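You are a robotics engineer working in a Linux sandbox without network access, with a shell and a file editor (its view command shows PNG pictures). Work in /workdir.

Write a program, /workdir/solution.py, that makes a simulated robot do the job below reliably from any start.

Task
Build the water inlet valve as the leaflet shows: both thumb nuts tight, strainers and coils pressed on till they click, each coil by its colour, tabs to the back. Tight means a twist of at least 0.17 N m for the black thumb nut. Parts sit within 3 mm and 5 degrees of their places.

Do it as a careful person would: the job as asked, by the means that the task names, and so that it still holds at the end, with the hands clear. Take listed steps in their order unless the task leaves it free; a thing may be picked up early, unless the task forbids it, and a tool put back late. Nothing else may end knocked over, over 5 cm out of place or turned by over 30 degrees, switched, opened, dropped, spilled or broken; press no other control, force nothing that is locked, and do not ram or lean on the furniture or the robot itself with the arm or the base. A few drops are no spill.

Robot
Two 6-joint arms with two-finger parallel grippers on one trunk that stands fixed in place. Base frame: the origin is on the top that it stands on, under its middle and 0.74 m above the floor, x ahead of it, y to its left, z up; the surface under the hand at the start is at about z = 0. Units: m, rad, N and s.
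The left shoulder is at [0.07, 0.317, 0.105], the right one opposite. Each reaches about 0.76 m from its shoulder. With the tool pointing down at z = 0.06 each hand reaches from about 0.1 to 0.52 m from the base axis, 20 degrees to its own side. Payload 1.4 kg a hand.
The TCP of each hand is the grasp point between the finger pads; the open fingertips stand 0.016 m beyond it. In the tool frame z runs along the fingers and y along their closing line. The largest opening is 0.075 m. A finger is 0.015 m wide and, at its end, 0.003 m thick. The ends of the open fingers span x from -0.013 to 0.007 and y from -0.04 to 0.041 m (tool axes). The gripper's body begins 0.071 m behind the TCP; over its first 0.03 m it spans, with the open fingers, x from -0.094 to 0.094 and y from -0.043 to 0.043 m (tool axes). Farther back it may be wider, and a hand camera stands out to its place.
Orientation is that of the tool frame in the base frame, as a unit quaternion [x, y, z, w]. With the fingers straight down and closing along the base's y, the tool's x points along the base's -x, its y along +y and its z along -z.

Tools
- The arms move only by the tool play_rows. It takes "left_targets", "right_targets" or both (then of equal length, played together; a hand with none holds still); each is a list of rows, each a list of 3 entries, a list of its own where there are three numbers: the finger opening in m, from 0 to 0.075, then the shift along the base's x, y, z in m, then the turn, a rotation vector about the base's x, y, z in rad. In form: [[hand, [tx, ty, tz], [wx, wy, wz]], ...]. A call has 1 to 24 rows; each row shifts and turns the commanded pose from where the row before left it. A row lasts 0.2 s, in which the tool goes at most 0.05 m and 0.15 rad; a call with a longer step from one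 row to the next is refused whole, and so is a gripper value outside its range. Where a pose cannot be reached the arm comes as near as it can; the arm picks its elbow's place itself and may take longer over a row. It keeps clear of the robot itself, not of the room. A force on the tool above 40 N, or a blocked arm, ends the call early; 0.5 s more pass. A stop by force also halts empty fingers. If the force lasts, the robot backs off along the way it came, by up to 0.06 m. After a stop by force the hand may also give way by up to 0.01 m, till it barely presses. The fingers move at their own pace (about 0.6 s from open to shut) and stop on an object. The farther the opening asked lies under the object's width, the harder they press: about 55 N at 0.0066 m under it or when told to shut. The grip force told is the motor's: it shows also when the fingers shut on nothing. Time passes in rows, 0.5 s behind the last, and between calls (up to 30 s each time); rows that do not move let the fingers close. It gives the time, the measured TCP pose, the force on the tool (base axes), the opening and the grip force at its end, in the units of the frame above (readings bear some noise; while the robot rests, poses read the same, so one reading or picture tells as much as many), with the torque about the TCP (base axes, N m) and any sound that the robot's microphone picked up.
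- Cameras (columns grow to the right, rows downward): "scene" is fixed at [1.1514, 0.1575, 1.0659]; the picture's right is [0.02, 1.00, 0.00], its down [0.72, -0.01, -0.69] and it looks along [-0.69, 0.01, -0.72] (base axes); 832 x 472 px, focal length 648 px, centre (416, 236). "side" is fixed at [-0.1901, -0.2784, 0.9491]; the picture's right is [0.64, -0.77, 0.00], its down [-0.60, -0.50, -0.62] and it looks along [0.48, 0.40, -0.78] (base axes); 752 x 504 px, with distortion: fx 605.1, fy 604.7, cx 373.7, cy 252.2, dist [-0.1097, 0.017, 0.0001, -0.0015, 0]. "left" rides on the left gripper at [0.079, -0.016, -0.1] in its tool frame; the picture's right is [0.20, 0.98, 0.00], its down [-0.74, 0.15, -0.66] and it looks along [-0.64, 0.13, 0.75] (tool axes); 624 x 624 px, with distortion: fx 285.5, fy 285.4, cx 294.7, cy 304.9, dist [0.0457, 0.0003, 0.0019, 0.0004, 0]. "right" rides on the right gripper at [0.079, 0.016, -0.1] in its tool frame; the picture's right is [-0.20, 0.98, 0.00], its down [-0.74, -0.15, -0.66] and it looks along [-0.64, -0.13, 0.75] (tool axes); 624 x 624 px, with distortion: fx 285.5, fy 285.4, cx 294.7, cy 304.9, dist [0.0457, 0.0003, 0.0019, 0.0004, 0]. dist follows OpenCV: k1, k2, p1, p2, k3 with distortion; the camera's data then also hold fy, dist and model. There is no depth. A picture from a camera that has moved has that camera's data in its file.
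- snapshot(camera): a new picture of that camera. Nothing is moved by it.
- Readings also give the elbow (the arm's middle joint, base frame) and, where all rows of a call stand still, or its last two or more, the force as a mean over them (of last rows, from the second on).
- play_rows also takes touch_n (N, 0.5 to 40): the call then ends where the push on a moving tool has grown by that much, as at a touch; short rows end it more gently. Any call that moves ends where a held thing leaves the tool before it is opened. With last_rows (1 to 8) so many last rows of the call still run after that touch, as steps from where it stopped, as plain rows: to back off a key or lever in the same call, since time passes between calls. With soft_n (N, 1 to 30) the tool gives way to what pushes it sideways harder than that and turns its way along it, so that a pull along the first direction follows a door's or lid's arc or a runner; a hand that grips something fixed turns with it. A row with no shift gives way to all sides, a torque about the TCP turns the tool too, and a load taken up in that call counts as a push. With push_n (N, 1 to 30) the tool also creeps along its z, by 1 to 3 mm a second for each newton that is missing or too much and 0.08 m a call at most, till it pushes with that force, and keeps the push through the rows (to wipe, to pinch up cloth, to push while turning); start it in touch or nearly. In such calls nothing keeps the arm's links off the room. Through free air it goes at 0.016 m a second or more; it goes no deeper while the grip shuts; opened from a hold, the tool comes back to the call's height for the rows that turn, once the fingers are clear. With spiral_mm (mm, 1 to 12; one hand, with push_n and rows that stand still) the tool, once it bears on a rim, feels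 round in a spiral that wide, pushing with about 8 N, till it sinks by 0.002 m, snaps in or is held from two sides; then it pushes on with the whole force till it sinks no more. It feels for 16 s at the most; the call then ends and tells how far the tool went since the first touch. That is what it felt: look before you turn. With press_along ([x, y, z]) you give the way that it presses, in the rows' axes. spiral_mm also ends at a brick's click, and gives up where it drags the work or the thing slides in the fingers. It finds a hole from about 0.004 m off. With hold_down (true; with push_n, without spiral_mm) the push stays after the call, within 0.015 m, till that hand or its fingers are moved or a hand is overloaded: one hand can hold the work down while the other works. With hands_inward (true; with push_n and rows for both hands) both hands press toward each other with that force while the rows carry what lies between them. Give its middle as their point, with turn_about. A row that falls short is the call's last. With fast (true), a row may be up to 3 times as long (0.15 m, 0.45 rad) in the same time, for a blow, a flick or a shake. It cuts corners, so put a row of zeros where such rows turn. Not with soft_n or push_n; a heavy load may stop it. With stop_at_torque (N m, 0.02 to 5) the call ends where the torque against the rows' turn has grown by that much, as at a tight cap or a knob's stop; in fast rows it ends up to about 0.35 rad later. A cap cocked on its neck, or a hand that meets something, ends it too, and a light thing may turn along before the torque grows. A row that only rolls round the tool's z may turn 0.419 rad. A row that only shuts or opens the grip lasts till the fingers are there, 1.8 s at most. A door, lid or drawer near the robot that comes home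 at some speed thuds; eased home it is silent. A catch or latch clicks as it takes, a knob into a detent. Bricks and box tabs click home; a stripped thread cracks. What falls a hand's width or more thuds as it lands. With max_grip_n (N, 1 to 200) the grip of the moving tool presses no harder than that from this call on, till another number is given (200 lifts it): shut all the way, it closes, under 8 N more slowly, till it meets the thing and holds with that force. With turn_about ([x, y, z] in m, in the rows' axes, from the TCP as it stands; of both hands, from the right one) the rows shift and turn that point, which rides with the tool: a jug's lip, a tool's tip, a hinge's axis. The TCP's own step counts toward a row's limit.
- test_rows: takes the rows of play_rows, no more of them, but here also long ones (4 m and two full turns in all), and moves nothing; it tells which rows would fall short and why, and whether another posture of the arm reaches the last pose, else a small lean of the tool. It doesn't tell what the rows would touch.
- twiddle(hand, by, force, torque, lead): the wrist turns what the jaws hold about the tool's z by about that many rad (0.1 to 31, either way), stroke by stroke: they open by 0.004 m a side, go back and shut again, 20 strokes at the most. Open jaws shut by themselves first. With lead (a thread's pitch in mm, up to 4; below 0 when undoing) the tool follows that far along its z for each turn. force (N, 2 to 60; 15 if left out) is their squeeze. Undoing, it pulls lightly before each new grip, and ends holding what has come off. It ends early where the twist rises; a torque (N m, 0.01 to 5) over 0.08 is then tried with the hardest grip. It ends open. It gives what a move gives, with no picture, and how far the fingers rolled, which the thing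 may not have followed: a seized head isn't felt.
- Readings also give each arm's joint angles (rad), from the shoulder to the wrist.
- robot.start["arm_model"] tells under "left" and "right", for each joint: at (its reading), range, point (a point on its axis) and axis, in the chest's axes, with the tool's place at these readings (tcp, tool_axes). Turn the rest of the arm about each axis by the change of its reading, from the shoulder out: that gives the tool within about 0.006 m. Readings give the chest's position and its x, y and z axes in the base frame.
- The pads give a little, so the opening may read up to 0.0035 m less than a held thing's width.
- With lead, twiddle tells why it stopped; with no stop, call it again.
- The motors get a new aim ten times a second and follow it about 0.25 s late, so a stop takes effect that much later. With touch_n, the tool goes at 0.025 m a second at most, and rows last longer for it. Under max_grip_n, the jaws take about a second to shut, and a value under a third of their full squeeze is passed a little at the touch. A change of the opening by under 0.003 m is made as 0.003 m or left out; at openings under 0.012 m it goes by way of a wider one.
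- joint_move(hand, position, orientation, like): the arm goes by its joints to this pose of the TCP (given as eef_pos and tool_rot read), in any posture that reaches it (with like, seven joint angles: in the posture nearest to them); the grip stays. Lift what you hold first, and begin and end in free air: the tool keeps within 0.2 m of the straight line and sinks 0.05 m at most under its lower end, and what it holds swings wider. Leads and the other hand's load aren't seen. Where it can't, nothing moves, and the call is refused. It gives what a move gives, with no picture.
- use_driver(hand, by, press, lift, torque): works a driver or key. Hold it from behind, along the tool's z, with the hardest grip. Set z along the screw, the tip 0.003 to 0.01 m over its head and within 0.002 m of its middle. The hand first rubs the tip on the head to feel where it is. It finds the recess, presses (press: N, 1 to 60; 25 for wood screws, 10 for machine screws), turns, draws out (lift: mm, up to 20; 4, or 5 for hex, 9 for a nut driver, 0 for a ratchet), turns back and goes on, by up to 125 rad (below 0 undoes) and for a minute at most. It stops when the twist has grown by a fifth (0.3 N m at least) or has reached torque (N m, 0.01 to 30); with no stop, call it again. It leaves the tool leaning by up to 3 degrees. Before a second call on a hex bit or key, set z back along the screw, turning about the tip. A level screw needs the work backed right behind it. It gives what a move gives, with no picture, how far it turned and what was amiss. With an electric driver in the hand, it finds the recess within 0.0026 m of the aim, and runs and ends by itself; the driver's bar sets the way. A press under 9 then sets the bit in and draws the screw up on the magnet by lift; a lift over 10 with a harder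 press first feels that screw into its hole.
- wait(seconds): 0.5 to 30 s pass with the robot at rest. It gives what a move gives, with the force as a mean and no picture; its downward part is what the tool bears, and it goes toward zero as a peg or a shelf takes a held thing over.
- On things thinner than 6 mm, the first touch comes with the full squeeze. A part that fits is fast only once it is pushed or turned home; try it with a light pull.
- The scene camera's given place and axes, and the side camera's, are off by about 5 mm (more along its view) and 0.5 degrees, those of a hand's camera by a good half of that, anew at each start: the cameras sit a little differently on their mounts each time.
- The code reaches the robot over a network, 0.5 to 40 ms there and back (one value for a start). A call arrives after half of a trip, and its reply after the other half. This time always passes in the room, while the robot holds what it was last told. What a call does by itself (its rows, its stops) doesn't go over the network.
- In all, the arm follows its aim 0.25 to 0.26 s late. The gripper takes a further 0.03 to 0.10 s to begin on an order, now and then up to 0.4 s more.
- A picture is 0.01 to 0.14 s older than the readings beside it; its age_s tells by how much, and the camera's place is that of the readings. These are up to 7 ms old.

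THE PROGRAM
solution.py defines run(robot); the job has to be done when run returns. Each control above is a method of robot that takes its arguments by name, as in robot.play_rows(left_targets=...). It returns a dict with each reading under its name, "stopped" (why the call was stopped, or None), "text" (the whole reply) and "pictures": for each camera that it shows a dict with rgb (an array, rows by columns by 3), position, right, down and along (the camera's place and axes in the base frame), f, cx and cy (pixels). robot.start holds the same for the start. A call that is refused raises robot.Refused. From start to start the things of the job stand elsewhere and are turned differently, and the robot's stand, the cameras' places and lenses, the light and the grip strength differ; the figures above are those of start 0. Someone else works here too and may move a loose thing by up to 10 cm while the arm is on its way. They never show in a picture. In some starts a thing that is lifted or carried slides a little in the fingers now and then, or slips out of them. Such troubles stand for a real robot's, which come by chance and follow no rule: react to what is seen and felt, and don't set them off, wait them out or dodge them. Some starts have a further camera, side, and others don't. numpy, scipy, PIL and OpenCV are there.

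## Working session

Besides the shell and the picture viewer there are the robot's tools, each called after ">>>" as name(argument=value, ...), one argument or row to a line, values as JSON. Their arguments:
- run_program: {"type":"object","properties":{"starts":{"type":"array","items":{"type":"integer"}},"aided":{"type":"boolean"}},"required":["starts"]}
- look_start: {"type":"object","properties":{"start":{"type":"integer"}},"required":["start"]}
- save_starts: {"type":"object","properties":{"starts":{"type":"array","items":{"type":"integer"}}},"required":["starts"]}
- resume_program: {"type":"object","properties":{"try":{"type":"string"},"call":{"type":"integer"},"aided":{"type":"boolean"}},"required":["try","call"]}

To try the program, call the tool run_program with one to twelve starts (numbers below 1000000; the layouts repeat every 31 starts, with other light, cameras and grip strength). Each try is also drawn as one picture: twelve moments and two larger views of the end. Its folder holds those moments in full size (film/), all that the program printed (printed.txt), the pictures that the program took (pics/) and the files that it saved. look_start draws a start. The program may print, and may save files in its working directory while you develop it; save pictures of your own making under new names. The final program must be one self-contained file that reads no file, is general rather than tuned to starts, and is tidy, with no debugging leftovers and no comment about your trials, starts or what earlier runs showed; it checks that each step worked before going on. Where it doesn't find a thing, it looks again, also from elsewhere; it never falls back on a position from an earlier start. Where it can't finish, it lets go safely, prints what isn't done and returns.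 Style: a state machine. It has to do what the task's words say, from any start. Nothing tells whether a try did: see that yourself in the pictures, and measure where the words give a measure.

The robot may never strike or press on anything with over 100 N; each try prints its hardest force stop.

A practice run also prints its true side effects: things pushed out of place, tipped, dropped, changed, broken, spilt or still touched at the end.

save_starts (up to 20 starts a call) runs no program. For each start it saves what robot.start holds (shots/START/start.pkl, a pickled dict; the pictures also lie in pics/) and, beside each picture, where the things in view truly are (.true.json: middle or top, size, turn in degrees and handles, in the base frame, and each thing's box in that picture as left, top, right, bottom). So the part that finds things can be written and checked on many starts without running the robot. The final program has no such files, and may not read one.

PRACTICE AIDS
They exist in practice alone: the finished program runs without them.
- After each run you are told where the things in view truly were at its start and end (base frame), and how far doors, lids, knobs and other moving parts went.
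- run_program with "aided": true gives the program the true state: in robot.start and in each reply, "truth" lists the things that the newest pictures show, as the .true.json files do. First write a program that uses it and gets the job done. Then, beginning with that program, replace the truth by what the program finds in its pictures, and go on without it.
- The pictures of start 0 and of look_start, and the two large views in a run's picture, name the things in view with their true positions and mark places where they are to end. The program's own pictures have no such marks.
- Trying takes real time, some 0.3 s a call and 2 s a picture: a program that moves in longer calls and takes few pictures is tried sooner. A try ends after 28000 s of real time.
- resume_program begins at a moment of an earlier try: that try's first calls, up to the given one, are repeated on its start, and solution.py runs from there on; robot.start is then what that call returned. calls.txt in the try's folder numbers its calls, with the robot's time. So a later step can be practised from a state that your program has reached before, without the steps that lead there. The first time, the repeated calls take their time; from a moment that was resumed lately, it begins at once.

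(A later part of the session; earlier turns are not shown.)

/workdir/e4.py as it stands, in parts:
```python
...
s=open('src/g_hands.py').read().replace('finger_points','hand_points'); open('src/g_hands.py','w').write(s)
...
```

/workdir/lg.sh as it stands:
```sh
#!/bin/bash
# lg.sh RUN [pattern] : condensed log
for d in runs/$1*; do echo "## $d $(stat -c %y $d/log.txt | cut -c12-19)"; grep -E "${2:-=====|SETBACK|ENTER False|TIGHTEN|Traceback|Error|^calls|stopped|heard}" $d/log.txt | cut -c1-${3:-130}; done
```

>>> run_program(
  starts=[1,2,6,25,30,3,8,21],
  aided=true,
)

```text
start 1: the program ran to its end; ended at 799 s after 562 calls; force stops 0; side effects: none; picture: runs/030_start1/film.png
truly, at the start (base frame, m): valve body middle [0.25, 0.189, 0.033], turned -158.0 degrees; diaphragm middle [0.108, 0.482, 0.007], turned -140.0 degrees; guide tube middle [0.326, 0.53, 0.027], turned -90.0 degrees; diaphragm middle [0.233, 0.564, 0.011], turned 136.0 degrees; guide tube middle [0.326, 0.46, 0.027], turned -90.0 degrees; diaphragm middle [0.256, 0.39, 0.011], turned -90.0 degrees; guide tube middle [0.326, 0.39, 0.027], turned -90.0 degrees; clamp plate middle [0.354, -0.1, 0.018], turned -90.0 degrees; black thumb nut middle [0.421, -0.04, 0.011], turned -90.0 degrees; strainer middle [0.396, 0.475, 0.013], turned -90.0 degrees; black thumb nut middle [0.421, -0.12, 0.011], turned -90.0 degrees; strainer middle [0.396, 0.405, 0.013], turned -90.0 degrees; red coil middle [0.26, -0.1, 0.019], turned -90.0 degrees; white coil middle [0.259, -0.209, 0.019], turned 111.0 degrees; blue coil middle [0.26, -0.028, 0.019], turned -90.0 degrees; valve leaflet middle [0.587, 0.201, 0.133], turned -91.0 degrees
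truly, at the end (base frame, m): valve body middle [0.25, 0.189, 0.033], turned -158.0 degrees; diaphragm middle [0.297, 0.193, 0.04], turned 77.0 degrees; guide tube middle [0.212, 0.159, 0.06], turned 157.0 degrees; diaphragm middle [0.212, 0.159, 0.04], turned -23.0 degrees; guide tube middle [0.254, 0.177, 0.06], turned 172.0 degrees; diaphragm middle [0.255, 0.176, 0.04], turned 171.0 degrees; guide tube middle [0.297, 0.193, 0.06], turned -173.0 degrees; clamp plate middle [0.256, 0.105, 0.002], turned 23.0 degrees; black thumb nut middle [0.421, -0.04, 0.011], turned -90.0 degrees; strainer middle [0.396, 0.475, 0.013], turned -90.0 degrees; black thumb nut middle [0.421, -0.12, 0.011], turned -90.0 degrees; strainer middle [0.396, 0.405, 0.013], turned -90.0 degrees; red coil middle [0.26, -0.1, 0.019], turned -90.0 degrees; white coil middle [0.259, -0.209, 0.019], turned 111.0 degrees; blue coil middle [0.26, -0.028, 0.019], turned -90.0 degrees; seal tray middle [0.334, 0.46, 0.007], turned -90.0 degrees

start 2: the program ran to its end; ended at 690 s after 474 calls; force stops 0; side effects: valve plate is still touched; picture: runs/030_start2/film.png
truly, at the start (base frame, m): valve body middle [0.261, -0.078, 0.033], turned 34.0 degrees; diaphragm middle [0.161, 0.357, 0.007], turned -80.0 degrees; guide tube middle [0.276, 0.28, 0.027], turned -90.0 degrees; diaphragm middle [0.208, 0.379, 0.007], turned 167.0 degrees; guide tube middle [0.276, 0.21, 0.027], turned -90.0 degrees; diaphragm middle [0.206, 0.14, 0.011], turned -90.0 degrees; guide tube middle [0.276, 0.14, 0.027], turned -90.0 degrees; clamp plate middle [0.304, -0.35, 0.018], turned -90.0 degrees; black thumb nut middle [0.371, -0.29, 0.011], turned -90.0 degrees; strainer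 middle [0.346, 0.225, 0.013], turned -90.0 degrees; black thumb nut middle [0.371, -0.37, 0.011], turned -90.0 degrees; strainer middle [0.346, 0.155, 0.013], turned -90.0 degrees; red coil middle [0.149, -0.4, 0.02], turned 150.0 degrees; white coil middle [0.222, -0.447, 0.019], turned -108.0 degrees; blue coil middle [0.21, -0.278, 0.019], turned -90.0 degrees; coil tray middle [0.284, -0.35, 0.008], turned -90.0 degrees
truly, at the end (base frame, m): valve body middle [0.261, -0.078, 0.033], turned 34.0 degrees; diaphragm middle [0.253, -0.066, 0.04], turned 164.0 degrees; guide tube middle [0.292, -0.041, 0.06], turned -117.0 degrees; diaphragm middle [0.291, -0.041, 0.04], turned 96.0 degrees; guide tube middle [0.254, -0.066, 0.06], turned -102.0 degrees; diaphragm middle [0.215, -0.091, 0.04], turned -146.0 degrees; guide tube middle [0.215, -0.093, 0.06], turned -146.0 degrees; clamp plate middle [0.302, -0.349, 0.037], turned -90.0 degrees; black thumb nut middle [0.371, -0.29, 0.011], turned -90.0 degrees; strainer middle [0.346, 0.225, 0.013], turned -90.0 degrees; black thumb nut middle [0.371, -0.37, 0.011], turned -90.0 degrees; strainer middle [0.346, 0.155, 0.013], turned -90.0 degrees; red coil middle [0.149, -0.4, 0.02], turned 150.0 degrees; white coil middle [0.222, -0.447, 0.019], turned -108.0 degrees; blue coil middle [0.21, -0.278, 0.019], turned -90.0 degrees; coil tray middle [0.284, -0.35, 0.008], turned -90.0 degrees
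t); c=dict(rep)
                ~~~~~~~~~~~~~~~~~^^^^^
           ~~~~~~~~~~~~^^
Refused: the rows must be a list of 1 to 24 entries

start 6: the program ran to its end; ended at 966 s after 695 calls; force stops 0; side effects: none; picture: runs/030_start6/film.png
truly, at the start (base frame, m): valve body middle [0.303, 0.199, 0.033], turned -7.0 degrees; diaphragm middle [0.092, 0.518, 0.007], turned -26.0 degrees; guide tube middle [0.326, 0.53, 0.027], turned -90.0 degrees; diaphragm middle [0.108, 0.436, 0.007], turned 134.0 degrees; guide tube middle [0.326, 0.46, 0.027], turned -90.0 degrees; diaphragm middle [0.256, 0.39, 0.011], turned -90.0 degrees; guide tube middle [0.326, 0.39, 0.027], turned -90.0 degrees; clamp plate middle [0.354, -0.1, 0.018], turned -90.0 degrees; black thumb nut middle [0.421, -0.04, 0.011], turned -90.0 degrees; strainer middle [0.396, 0.475, 0.013], turned -90.0 degrees; black thumb nut middle [0.421, -0.12, 0.011], turned -90.0 degrees; strainer middle [0.396, 0.405, 0.013], turned -90.0 degrees; red coil middle [0.233, -0.113, 0.019], turned -20.0 degrees; white coil middle [0.221, -0.206, 0.019], turned 139.0 degrees; blue coil middle [0.26, -0.028, 0.019], turned -90.0 degrees; seal tray middle [0.334, 0.46, 0.007], turned -90.0 degrees
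truly, at the end (base frame, m): valve body middle [0.303, 0.199, 0.033], turned -7.0 degrees; diaphragm middle [0.35, 0.208, 0.04], turned 164.0 degrees; guide tube middle [0.35, 0.208, 0.06], turned 130.0 degrees; diaphragm middle [0.259, 0.219, 0.04], turned -52.0 degrees; guide tube middle [0.304, 0.214, 0.06], turned 145.0 degrees; diaphragm middle [0.304, 0.214, 0.04], turned 144.0 degrees; guide tube middle [0.259, 0.219, 0.06], turned 160.0 degrees; clamp plate middle [0.307, 0.161, 0.037], turned -17.0 degrees; black thumb nut middle [0.421, -0.04, 0.011], turned -90.0 degrees; strainer middle [0.396, 0.475, 0.013], turned -90.0 degrees; black thumb nut middle [0.421, -0.12, 0.011], turned -90.0 degrees; strainer middle [0.396, 0.405, 0.013], turned -90.0 degrees; red coil middle [0.233, -0.113, 0.019], turned -20.0 degrees; white coil middle [0.221, -0.206, 0.019], turned 139.0 degrees; blue coil middle [0.26, -0.028, 0.019], turned -90.0 degrees; seal tray middle [0.334, 0.46, 0.007], turned -90.0 degrees

start 25: the program ran to its end; ended at 914 s after 668 calls; force stops 0; side effects: none; picture: runs/030_start25/film.png
truly, at the start (base frame, m): valve body middle [0.324, 0.231, 0.033], turned -3.0 degrees; diaphragm middle [0.128, 0.411, 0.007], turned 5.0 degrees; guide tube middle [0.326, 0.53, 0.027], turned -90.0 degrees; diaphragm middle [0.262, 0.526, 0.011], turned 175.0 degrees; guide tube middle [0.326, 0.46, 0.027], turned -90.0 degrees; diaphragm middle [0.256, 0.39, 0.011], turned -90.0 degrees; guide tube middle [0.326, 0.39, 0.027], turned -90.0 degrees; clamp plate middle [0.354, -0.1, 0.018], turned -90.0 degrees; black thumb nut middle [0.421, -0.04, 0.011], turned -90.0 degrees; strainer middle [0.396, 0.475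, 0.013], turned -90.0 degrees; black thumb nut middle [0.421, -0.12, 0.011], turned -90.0 degrees; strainer middle [0.396, 0.405, 0.013], turned -90.0 degrees; red coil middle [0.272, -0.092, 0.019], turned -141.0 degrees; white coil middle [0.261, -0.19, 0.019], turned 24.0 degrees; blue coil middle [0.26, -0.028, 0.019], turned -90.0 degrees; coil tray middle [0.334, -0.1, 0.008], turned -90.0 degrees
truly, at the end (base frame, m): valve body middle [0.324, 0.231, 0.033], turned -3.0 degrees; diaphragm middle [0.279, 0.248, 0.04], turned -162.0 degrees; guide tube middle [0.371, 0.242, 0.06], turned 132.0 degrees; diaphragm middle [0.371, 0.242, 0.04], turned 37.0 degrees; guide tube middle [0.324, 0.245, 0.06], turned 148.0 degrees; diaphragm middle [0.325, 0.245, 0.04], turned 148.0 degrees; guide tube middle [0.279, 0.248, 0.06], turned 162.0 degrees; clamp plate middle [0.34, 0.162, 0.01], turned 9.0 degrees; black thumb nut middle [0.421, -0.04, 0.011], turned -90.0 degrees; strainer middle [0.396, 0.475, 0.013], turned -90.0 degrees; black thumb nut middle [0.421, -0.12, 0.011], turned -90.0 degrees; strainer middle [0.396, 0.405, 0.013], turned -90.0 degrees; red coil middle [0.272, -0.092, 0.019], turned -141.0 degrees; white coil middle [0.261, -0.19, 0.019], turned 24.0 degrees; blue coil middle [0.259, -0.028, 0.019], turned -90.0 degrees; seal tray middle [0.334, 0.46, 0.007], turned -90.0 degrees

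start 30: the program ran to its end; ended at 841 s after 605 calls; force stops 0; side effects: none; picture: runs/030_start30/film.png
truly, at the start (base frame, m): valve body middle [0.275, 0.199, 0.033], turned -164.0 degrees; diaphragm middle [0.16, 0.619, 0.007], turned 64.0 degrees; guide tube middle [0.326, 0.53, 0.027], turned -90.0 degrees; diaphragm middle [0.105, 0.517, 0.007], turned -49.0 degrees; guide tube middle [0.326, 0.46, 0.027], turned -90.0 degrees; diaphragm middle [0.256, 0.39, 0.011], turned -90.0 degrees; guide tube middle [0.326, 0.39, 0.027], turned -90.0 degrees; clamp plate middle [0.354, -0.1, 0.018], turned -90.0 degrees; black thumb nut middle [0.421, -0.04, 0.011], turned -90.0 degrees; strainer middle [0.396, 0.475, 0.013], turned -90.0 degrees; black thumb nut middle [0.421, -0.12, 0.011], turned -90.0 degrees; strainer middle [0.396, 0.405, 0.013], turned -90.0 degrees; red coil middle [0.227, -0.109, 0.019], turned -6.0 degrees; white coil middle [0.224, -0.176, 0.019], turned 71.0 degrees; blue coil middle [0.26, -0.028, 0.019], turned -90.0 degrees; seal tray middle [0.334, 0.46, 0.007], turned -90.0 degrees
truly, at the end (base frame, m): valve body middle [0.275, 0.199, 0.033], turned -164.0 degrees; diaphragm middle [0.236, 0.172, 0.04], turned -83.0 degrees; guide tube middle [0.235, 0.173, 0.06], turned 152.0 degrees; diaphragm middle [0.279, 0.186, 0.04], turned 149.0 degrees; guide tube middle [0.278, 0.186, 0.06], turned 167.0 degrees; diaphragm middle [0.323, 0.199, 0.04], turned 167.0 degrees; guide tube middle [0.322, 0.199, 0.06], turned 167.0 degrees; clamp plate middle [0.274, 0.118, 0.002], turned 15.0 degrees; black thumb nut middle [0.421, -0.04, 0.011], turned -90.0 degrees; strainer middle [0.396, 0.475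, 0.013], turned -90.0 degrees; black thumb nut middle [0.421, -0.12, 0.011], turned -90.0 degrees; strainer middle [0.396, 0.405, 0.013], turned -90.0 degrees; red coil middle [0.227, -0.108, 0.019], turned -6.0 degrees; white coil middle [0.224, -0.176, 0.019], turned 71.0 degrees; blue coil middle [0.26, -0.028, 0.019], turned -90.0 degrees; seal tray middle [0.334, 0.46, 0.007], turned -90.0 degrees

start 3: the program ran to its end; ended at 2575 s after 1759 calls; force stops 0; side effects: none; picture: runs/030_start3/film.png
truly, at the start (base frame, m): valve body middle [0.323, 0.203, 0.033], turned -145.0 degrees; diaphragm middle [0.249, 0.568, 0.011], turned -16.0 degrees; guide tube middle [0.326, 0.53, 0.027], turned -90.0 degrees; diaphragm middle [0.105, 0.505, 0.007], turned 49.0 degrees; guide tube middle [0.326, 0.46, 0.027], turned -90.0 degrees; diaphragm middle [0.256, 0.39, 0.011], turned -90.0 degrees; guide tube middle [0.326, 0.39, 0.027], turned -90.0 degrees; clamp plate middle [0.354, -0.1, 0.018], turned -90.0 degrees; black thumb nut middle [0.421, -0.04, 0.011], turned -90.0 degrees; strainer middle [0.396, 0.475, 0.013], turned -90.0 degrees; black thumb nut middle [0.421, -0.12, 0.011], turned -90.0 degrees; strainer middle [0.396, 0.405, 0.013], turned -90.0 degrees; red coil middle [0.218, -0.11, 0.02], turned 106.0 degrees; white coil middle [0.269, -0.178, 0.019], turned 135.0 degrees; blue coil middle [0.259, -0.028, 0.019], turned -90.0 degrees; seal tray middle [0.334, 0.46, 0.007], turned -90.0 degrees
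truly, at the end (base frame, m): valve body middle [0.323, 0.203, 0.033], turned -145.0 degrees; diaphragm middle [0.294, 0.165, 0.04], turned -159.0 degrees; guide tube middle [0.293, 0.165, 0.06], turned 172.0 degrees; diaphragm middle [0.332, 0.192, 0.04], turned -78.0 degrees; guide tube middle [0.33, 0.192, 0.06], turned -174.0 degrees; diaphragm middle [0.368, 0.219, 0.04], turned -173.0 degrees; guide tube middle [0.368, 0.219, 0.06], turned -158.0 degrees; clamp plate middle [0.331, 0.192, 0.053], turned 35.0 degrees; black thumb nut middle [0.421, -0.044, 0.011], turned -90.0 degrees; strainer middle [0.396, 0.475, 0.013], turned -90.0 degrees; black thumb nut middle [0.421, -0.124, 0.011], turned -90.0 degrees; strainer middle [0.396, 0.405, 0.013], turned -90.0 degrees; red coil middle [0.371, 0.215, 0.07], turned -144.0 degrees; white coil middle [0.236, -0.316, 0.015], turned 0.0 degrees; blue coil middle [0.26, -0.031, 0.019], turned -90.0 degrees; seal tray middle [0.334, 0.46, 0.007], turned -90.0 degrees

start 8: the program ran to its end; ended at 2447 s after 1725 calls; force stops 0; side effects: valve guide is still touched; valve plate is still touched; picture: runs/030_start8/film.png
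truly, at the start (base frame, m): valve body middle [0.251, -0.08, 0.033], turned -149.0 degrees; diaphragm middle [0.163, 0.375, 0.007], turned 108.0 degrees; guide tube middle [0.276, 0.28, 0.027], turned -90.0 degrees; diaphragm middle [0.206, 0.21, 0.011], turned -90.0 degrees; guide tube middle [0.276, 0.21, 0.027], turned -90.0 degrees; diaphragm middle [0.206, 0.14, 0.011], turned -90.0 degrees; guide tube middle [0.276, 0.14, 0.027], turned -90.0 degrees; clamp plate middle [0.298, -0.345, 0.018], turned -88.0 degrees; black thumb nut middle [0.363, -0.283, 0.011], turned -88.0 degrees; strainer middle [0.346, 0.225, 0.013], turned -90.0 degrees; black thumb nut middle [0.366, -0.363, 0.011], turned -88.0 degrees; strainer middle [0.346, 0.155, 0.013], turned -90.0 degrees; red coil middle [0.2, -0.368, 0.019], turned -61.0 degrees; white coil middle [0.206, -0.421, 0.019], turned -88.0 degrees; blue coil middle [0.201, -0.277, 0.019], turned -88.0 degrees; coil tray middle [0.278, -0.346, 0.008], turned -88.0 degrees
truly, at the end (base frame, m): valve body middle [0.252, -0.08, 0.033], turned -149.0 degrees; diaphragm middle [0.219, -0.116, 0.04], turned 21.0 degrees; guide tube middle [0.22, -0.115, 0.06], turned -118.0 degrees; diaphragm middle [0.259, -0.092, 0.04], turned -85.0 degrees; guide tube middle [0.259, -0.091, 0.06], turned -101.0 degrees; diaphragm middle [0.299, -0.069, 0.04], turned -148.0 degrees; guide tube middle [0.298, -0.068, 0.06], turned -87.0 degrees; clamp plate middle [0.26, -0.091, 0.055], turned 31.0 degrees; black thumb nut middle [0.37, -0.271, 0.011], turned -84.0 degrees; strainer middle [0.346, 0.225, 0.013], turned -90.0 degrees; black thumb nut middle [0.379, -0.35, 0.011], turned -84.0 degrees; strainer middle [0.346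, 0.155, 0.013], turned -90.0 degrees; red coil middle [0.301, -0.071, 0.074], turned -146.0 degrees; white coil middle [0.317, -0.24, 0.019], turned -151.0 degrees; blue coil middle [0.208, -0.275, 0.019], turned -84.0 degrees; coil tray middle [0.29, -0.34, 0.008], turned -84.0 degrees

start 21: the program ran to its end; ended at 2589 s after 1802 calls; force stops 0; side effects: none; picture: runs/030_start21/film.png
truly, at the start (base frame, m): valve body middle [0.3, 0.211, 0.033], turned 3.0 degrees; diaphragm middle [0.111, 0.463, 0.007], turned -74.0 degrees; guide tube middle [0.326, 0.53, 0.027], turned -90.0 degrees; diaphragm middle [0.256, 0.46, 0.011], turned -90.0 degrees; guide tube middle [0.326, 0.46, 0.027], turned -90.0 degrees; diaphragm middle [0.256, 0.39, 0.011], turned -90.0 degrees; guide tube middle [0.326, 0.39, 0.027], turned -90.0 degrees; clamp plate middle [0.354, -0.1, 0.018], turned -90.0 degrees; black thumb nut middle [0.421, -0.04, 0.011], turned -90.0 degrees; strainer middle [0.396, 0.475, 0.013], turned -90.0 degrees; black thumb nut middle [0.421, -0.12, 0.011], turned -90.0 degrees; strainer middle [0.396, 0.405, 0.013], turned -90.0 degrees; red coil middle [0.239, -0.093, 0.019], turned -24.0 degrees; white coil middle [0.26, -0.172, 0.019], turned -90.0 degrees; blue coil middle [0.26, -0.028, 0.019], turned -90.0 degrees; coil tray middle [0.334, -0.1, 0.008], turned -90.0 degrees
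truly, at the end (base frame, m): valve body middle [0.3, 0.211, 0.033], turned 3.0 degrees; diaphragm middle [0.253, 0.222, 0.04], turned 126.0 degrees; guide tube middle [0.344, 0.228, 0.06], turned 155.0 degrees; diaphragm middle [0.345, 0.227, 0.04], turned 154.0 degrees; guide tube middle [0.298, 0.225, 0.06], turned 154.0 degrees; diaphragm middle [0.299, 0.225, 0.04], turned 154.0 degrees; guide tube middle [0.253, 0.222, 0.06], turned 170.0 degrees; clamp plate middle [0.298, 0.225, 0.053], turned 3.0 degrees; black thumb nut middle [0.421, -0.04, 0.011], turned -90.0 degrees; strainer middle [0.396, 0.475, 0.013], turned -90.0 degrees; black thumb nut middle [0.421, -0.12, 0.011], turned -90.0 degrees; strainer middle [0.396, 0.405, 0.013], turned -90.0 degrees; red coil middle [0.253, 0.226, 0.07], turned 4.0 degrees; white coil middle [0.25, 0.158, 0.026], turned -93.0 degrees; blue coil middle [0.292, 0.137, 0.016], turned -131.0 degrees; seal tray middle [0.334, 0.46, 0.007], turned -90.0 degrees
```

```bash
cd /workdir; ./lg.sh 030 'DROPPED|LANDED|STUCK|SETBACK' 135 | grep -v 'in insert: the .* slipped' | sed -E 's/\.[0-9]+//g; s/ +/ /g; s/\[call.*//; s/clamp //; s/ coil//; s/ call.*//' | awk '/^##/{printf "\n%s\n",$2;next} /^DROPPED/{printf "\n D"; next} {sub(/LANDED/,"L"); sub(/SETBACK in/,"S"); printf " | %s",$0}'
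```

```text
runs/030_start1
 | S check: the diaphragm at +0 mm is not home 
 D | L plate [80 87 15. ] yaw 120 tilt 1 found [1] pic 89
 D | L plate [74 85 15. ] yaw 123 tilt 1 found [0] pic 95
 D | L plate [25 80 2. ] yaw 181 tilt 0 found [1] pic 102 | S choose: no plate can be brought to its seat  | STUCK plate no clamp plate can be brought to its seat
runs/030_start2
 | S insert: the rows must be a list of 1 to 24 entries 
runs/030_start21
 | S pick: the diaphragm is no longer where it was  | L diaphragm [-47 13 40. ] yaw 122 tilt 0 found [0, 0] pic 40
 D | L red [ -14 -102 15. ] yaw 10 tilt 0 found [0] pic 104
 D | L red [ -11 -117 15. ] yaw 32 tilt 0 found [0] pic 111
 D | L red [-14 -99 15. ] yaw 27 tilt 0 found [0] pic 118
 D | L red [ -4 -108 15. ] yaw 69 tilt 0 found [0] pic 125
 D | L red [ -43 -121 15. ] yaw 100 tilt 90 found [90] pic 132 | L red [ -83 -121 15. ] yaw -42 tilt 0 found [0] pic 139
 D | L white [ 126 -168 15. ] yaw 119 tilt 180 found [180] pic 152 | L white [-79 -85 15. ] yaw 90 tilt 90 found [90] pic 159 | L white [-71 -98 15. ] yaw -152 tilt 0 found [0] pic 166
 D | L white [-125 -100 15. ] yaw -128 tilt 90 found [90] pic 173 | L white [ -81 -112 15. ] yaw 169 tilt 0 found [1] pic 180
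 D | L white [-52 -50 26. ] yaw -96 tilt 0 found [] pic 187 | L white [-52 -50 26. ] yaw -96 tilt 0 found [90] pic 208 | S pick: the white is no longer where it was  | L white [-52 -50 26. ] yaw -96 tilt 0 found [] pic 211 | L white [-52 -50 26. ] yaw -96 tilt 0 found [91] pic 231 | S pick: the white is no longer where it was  | L white [-52 -50 26. ] yaw -96 tilt 0 found [92] pic 235 | S take: the fingers did not close on the white  | L white [-52 -50 26. ] yaw -96 tilt 0 found [90] pic 239 | S pick: the white is no longer where it was  | L white [-52 -50 26. ] yaw -96 tilt 0 found [] pic 242 | L white [-52 -50 26. ] yaw -96 tilt 0 found [] pic 262 | S choose: no white is to be seen  | STUCK white no white coil is to be seen
 D | L blue [-11 -73 16. ] yaw -134 tilt 90 found [90] pic 279 | L blue [-11 -73 16. ] yaw -134 tilt 90 found [90] pic 301
runs/030_start25

 D | L plate [ -22 -104 9. ] yaw -41 tilt 5 found [3] pic 94
 D | L plate [ -15 -107 9. ] yaw -40 tilt 5 found [3] pic 101
 D | L plate [ -13 -110 8. ] yaw -40 tilt 5 found [3] pic 108
 D | L plate [ -5 -115 8. ] yaw -40 tilt 4 found [2] pic 115
 D | L plate [ 19 -68 10. ] yaw 12 tilt 12 found [2] pic 122 | S choose: no plate can be brought to its seat  | STUCK plate no clamp plate can be brought to its seat
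runs/030_start3
 | L plate [248 54 2. ] yaw 64 tilt 0 found [1] pic 79
 D | L red [11 73 15. ] yaw 2 tilt 0 found [0] pic 97
 D | L red [15 80 15. ] yaw -10 tilt 0 found [0] pic 104
 D | L red [50 85 15. ] yaw 220 tilt 90 found [90] pic 111 | L red [188 -4 15. ] yaw 226 tilt 0 found [0] pic 117
 D | L red [298 -77 15. ] yaw 259 tilt 90 found [] pic 124 | L red [298 -77 15. ] yaw 259 tilt 90 found [90] pic 145 | L red [345 387 15. ] yaw 286 tilt 0 found [0] pic 151
 D | L red [ 15 182 20. ] yaw 236 tilt 90 found [90] pic 162 | L red [168 34 15. ] yaw 49 tilt 0 found [0] pic 169
 D | L white [174 25 15. ] yaw 321 tilt 90 found [90] pic 187 | L white [353 344 15. ] yaw 30 tilt 0 found [1] pic 194
 D | L white [175 68 15. ] yaw 56 tilt 0 found [0] pic 205
 D | L white [ 64 113 15. ] yaw 109 tilt 180 found [180] pic 212 | L white [317 404 15. ] yaw 140 tilt 90 found [91] pic 218 | L white [317 404 15. ] yaw 56 tilt 0 found [0] pic 225
 D | L white [192 2 15. ] yaw 5 tilt 180 found [180] pic 236 | S take: the fingers did not get round the white  | L white [192 2 15. ] yaw 5 tilt 180 found [179] pic 241 | L white [353 375 20. ] yaw 183 tilt 90 found [90] pic 247 | L white [374 370 15. ] yaw 322 tilt 180 found [180] pic 254 | L white [371 378 20. ] yaw 127 tilt 90 found [91] pic 261 | S take: the fingers did not get round the white  | L white [371 378 20. ] yaw 127 tilt 90 found [90] pic 265 | L white [368 375 15. ] yaw 145 tilt 0 found [0] pic 271
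runs/030_start30

 D | L plate [ 64 113 15. ] yaw 123 tilt 1 found [1] pic 90
 D | L plate [ 47 103 15. ] yaw 131 tilt 1 found [0] pic 97
 D | L plate [ 47 111 15. ] yaw 134 tilt 1 found [1] pic 103
 D | L plate [23 77 2. ] yaw 179 tilt 0 found [1] pic 111 | S choose: no plate can be brought to its seat  | STUCK plate no clamp plate can be brought to its seat
runs/030_start6

 D | L plate [ -23 -100 15. ] yaw -40 tilt 1 found [1] pic 88
 D | L plate [ -19 -104 15. ] yaw -40 tilt 1 found [1] pic 95
 D | L plate [ -11 -109 15. ] yaw -40 tilt 1 found [1] pic 102
 D | L plate [ 8 -37 37. ] yaw -10 tilt 0 found [] pic 109 | L plate [ 8 -37 37. ] yaw -10 tilt 0 found [] pic 130 | S choose: no plate is to be seen  | STUCK plate no clamp plate is to be seen
runs/030_start8

 D | L red [ 37 105 15. ] yaw 19 tilt 0 found [1] pic 118
 D | L red [54 89 15. ] yaw 30 tilt 0 found [1] pic 126
 D | L red [59 73 15. ] yaw 14 tilt 0 found [0] pic 134
 D | L red [24 77 15. ] yaw 20 tilt 90 found [90] pic 142 | L red [-54 106 15. ] yaw 54 tilt 0 found [0] pic 149
 D | L red [-55 74 15. ] yaw 0 tilt 0 found [0] pic 157
 D | L white [ 45 170 19. ] yaw 183 tilt 90 found [90] pic 171 | L white [353 249 15. ] yaw 11 tilt 0 found [0] pic 177
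 D | L white [ 95 299 19. ] yaw 5 tilt 180 found [] pic 185 | L white [ 95 299 19. ] yaw 5 tilt 180 found [180] pic 206 | L white [280 342 15. ] yaw 257 tilt 90 found [90] pic 213 | S take: the fingers did not get round the white  | L white [280 343 15. ] yaw 257 tilt 90 found [90] pic 217 | S take: the fingers did not get round the white  | L white [280 343 15. ] yaw 257 tilt 90 found [90] pic 221 | S take: the fingers did not get round the white  | L white [280 342 15. ] yaw 256 tilt 90 found [90] pic 225 | S take: the fingers did not get round the white  | L white [279 341 15. ] yaw 256 tilt 90 found [90] pic 229 | L white [284 356 15. ] yaw 10 tilt 0 found [0] pic 235
 D | L white [ 26 170 19. ] yaw -2 tilt 180 found [179] pic 243 | S take: the fingers did not get round the white  | L white [ 26 170 19. ] yaw -2 tilt 180 found [180] pic 247 | S take: the fingers did not get round the white 
```

```bash
cd /workdir && ls runs/030_start8/film | tail -4; grep -E '=====.*white|SETBACK in take|settle False' runs/030_start8/log.txt | sed -n '/white/,$p' | sed -E 's/ +/ /g; s/wall [0-9]+//; s/ at \+0 mm//;s/from.*to/to/' | cut -c1-150 | tail -28; python - <<'E'
import cv2,glob
f=sorted(glob.glob('runs/030_start8/film/*'))
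ims=[cv2.imread(x) for x in f[-3:]]; print([(x,i.shape) for x,i in zip(f[-3:],ims)])
cv2.imwrite('v/s.png',cv2.resize([i for i in ims if i.shape[0]!=i.shape[1]][-1],None,fx=1.5,fy=1.5,interpolation=2))
E
```

```text
08_1262s.png
09_1642s.png
10_2041s.png
11_2447s.png
 settle False calls=10 to [-0.85 1.13 -1.84] [ 0.18 -0.06 -0.32]
===== white coil call 1332 t 1905.3  right part [ 205.61 -508.53 1.29] heading 0 lean -0.69 cost 6.88 place (array([ 222.6 , -530.73]), 30)
 settle False calls=10 to [-2.96 -3.55 -5.59] [-1.94 1.91 0.77]
 settle False calls=10 to [-2.46 -2.98 -5.99] [-1.79 2.12 0.85]
SETBACK in take: the fingers did not get round the white coil [call 1359 pic 215] 
===== white coil call 1381 t 1971.5  right part [ 208.4 -508.81 0.14] heading 0 lean -0.69 cost 9.99 place (array([ 222.6 , -530.73]), 30)
 settle False calls=10 to [-2.18 -3.23 -6.75] [-1.26 1.4 0.02]
 settle False calls=10 to [-2.58 -3.69 -6.11] [-2.16 1.86 0.42]
SETBACK in take: the fingers did not get round the white coil [call 1407 pic 219] 
===== white coil call 1429 t 2029.4  right part [ 207.89 -509.24 0.24] heading 0 lean -0.69 cost 12.88 place (array([ 222.6 , -530.73]), 30)
 settle False calls=10 to [-2.42 -4.52 -5.74] [-2.33 1.37 0.74]
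 settle False calls=10 to [-1.84 -4.08 -5.7 ] [-2.41 1.37 0.99]
SETBACK in take: the fingers did not get round the white coil [call 1455 pic 223] 
===== white coil call 1477 t 2091.1  right part [ 208.46 -508.44 -0.04] heading 0 lean -0.69 cost 16.10 place (array([ 222.6 , -530.73]), 30)
 settle False calls=10 to [-2.07 -5.17 -5.82] [-2.11 1.77 0.59]
 settle False calls=10 to [-2.1 -4.99 -5.7 ] [-2.04 1.77 0.63]
SETBACK in take: the fingers did not get round the white coil [call 1504 pic 227] 
===== white coil call 1527 t 2158.3  right part [ 204.5 -506.8 1.76] heading 0 lean -0.69 cost 22.11 place (array([ 226.85, -528.27]), 30)
 settle False calls=10 to [-1.77 -0.87 -2.22] [-1.04 0.71 0.17]
===== white coil call 1583 t 2229.3  right part [ 211.5 -524.34 1.1 ] heading 90 lean 0 cost 0.02 place None
===== white coil call 1649 t 2318.3  right part [ 333.41 -238.2 5.91] heading 180 lean 0.69 cost 23.07 place (array([ 119.71, -472.39]), 30)
 settle False calls=10 to [ 3.24 -0.52 -10.61] [-1.28 -0.86 -0.62]
 settle False calls=10 to [ 3.14 0.15 -11.3 ] [-1.07 -0.76 -0.45]
SETBACK in take: the fingers did not get round the white coil [call 1675 pic 245] 
===== white coil call 1699 t 2390.0  right part [ 332.38 -235.95 4.67] heading 180 lean 0.69 cost 26.08 place (array([ 119.71, -472.39]), 30)
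 settle False calls=10 to [ 2.65 -2.67 -9.19] [-2.1 -0.57 -0.18]
 settle False calls=10 to [ 2.49 -1.92 -9.62] [-1.9 -0.72 -0.19]
SETBACK in take: the fingers did not get round the white coil [call 1725 pic 249] 
[('runs/030_start8/film/09_1642s.png', (400, 640, 3)), ('runs/030_start8/film/10_2041s.png', (400, 640, 3)), ('runs/030_start8/film/11_2447s.png', (400, 640, 3))]
```

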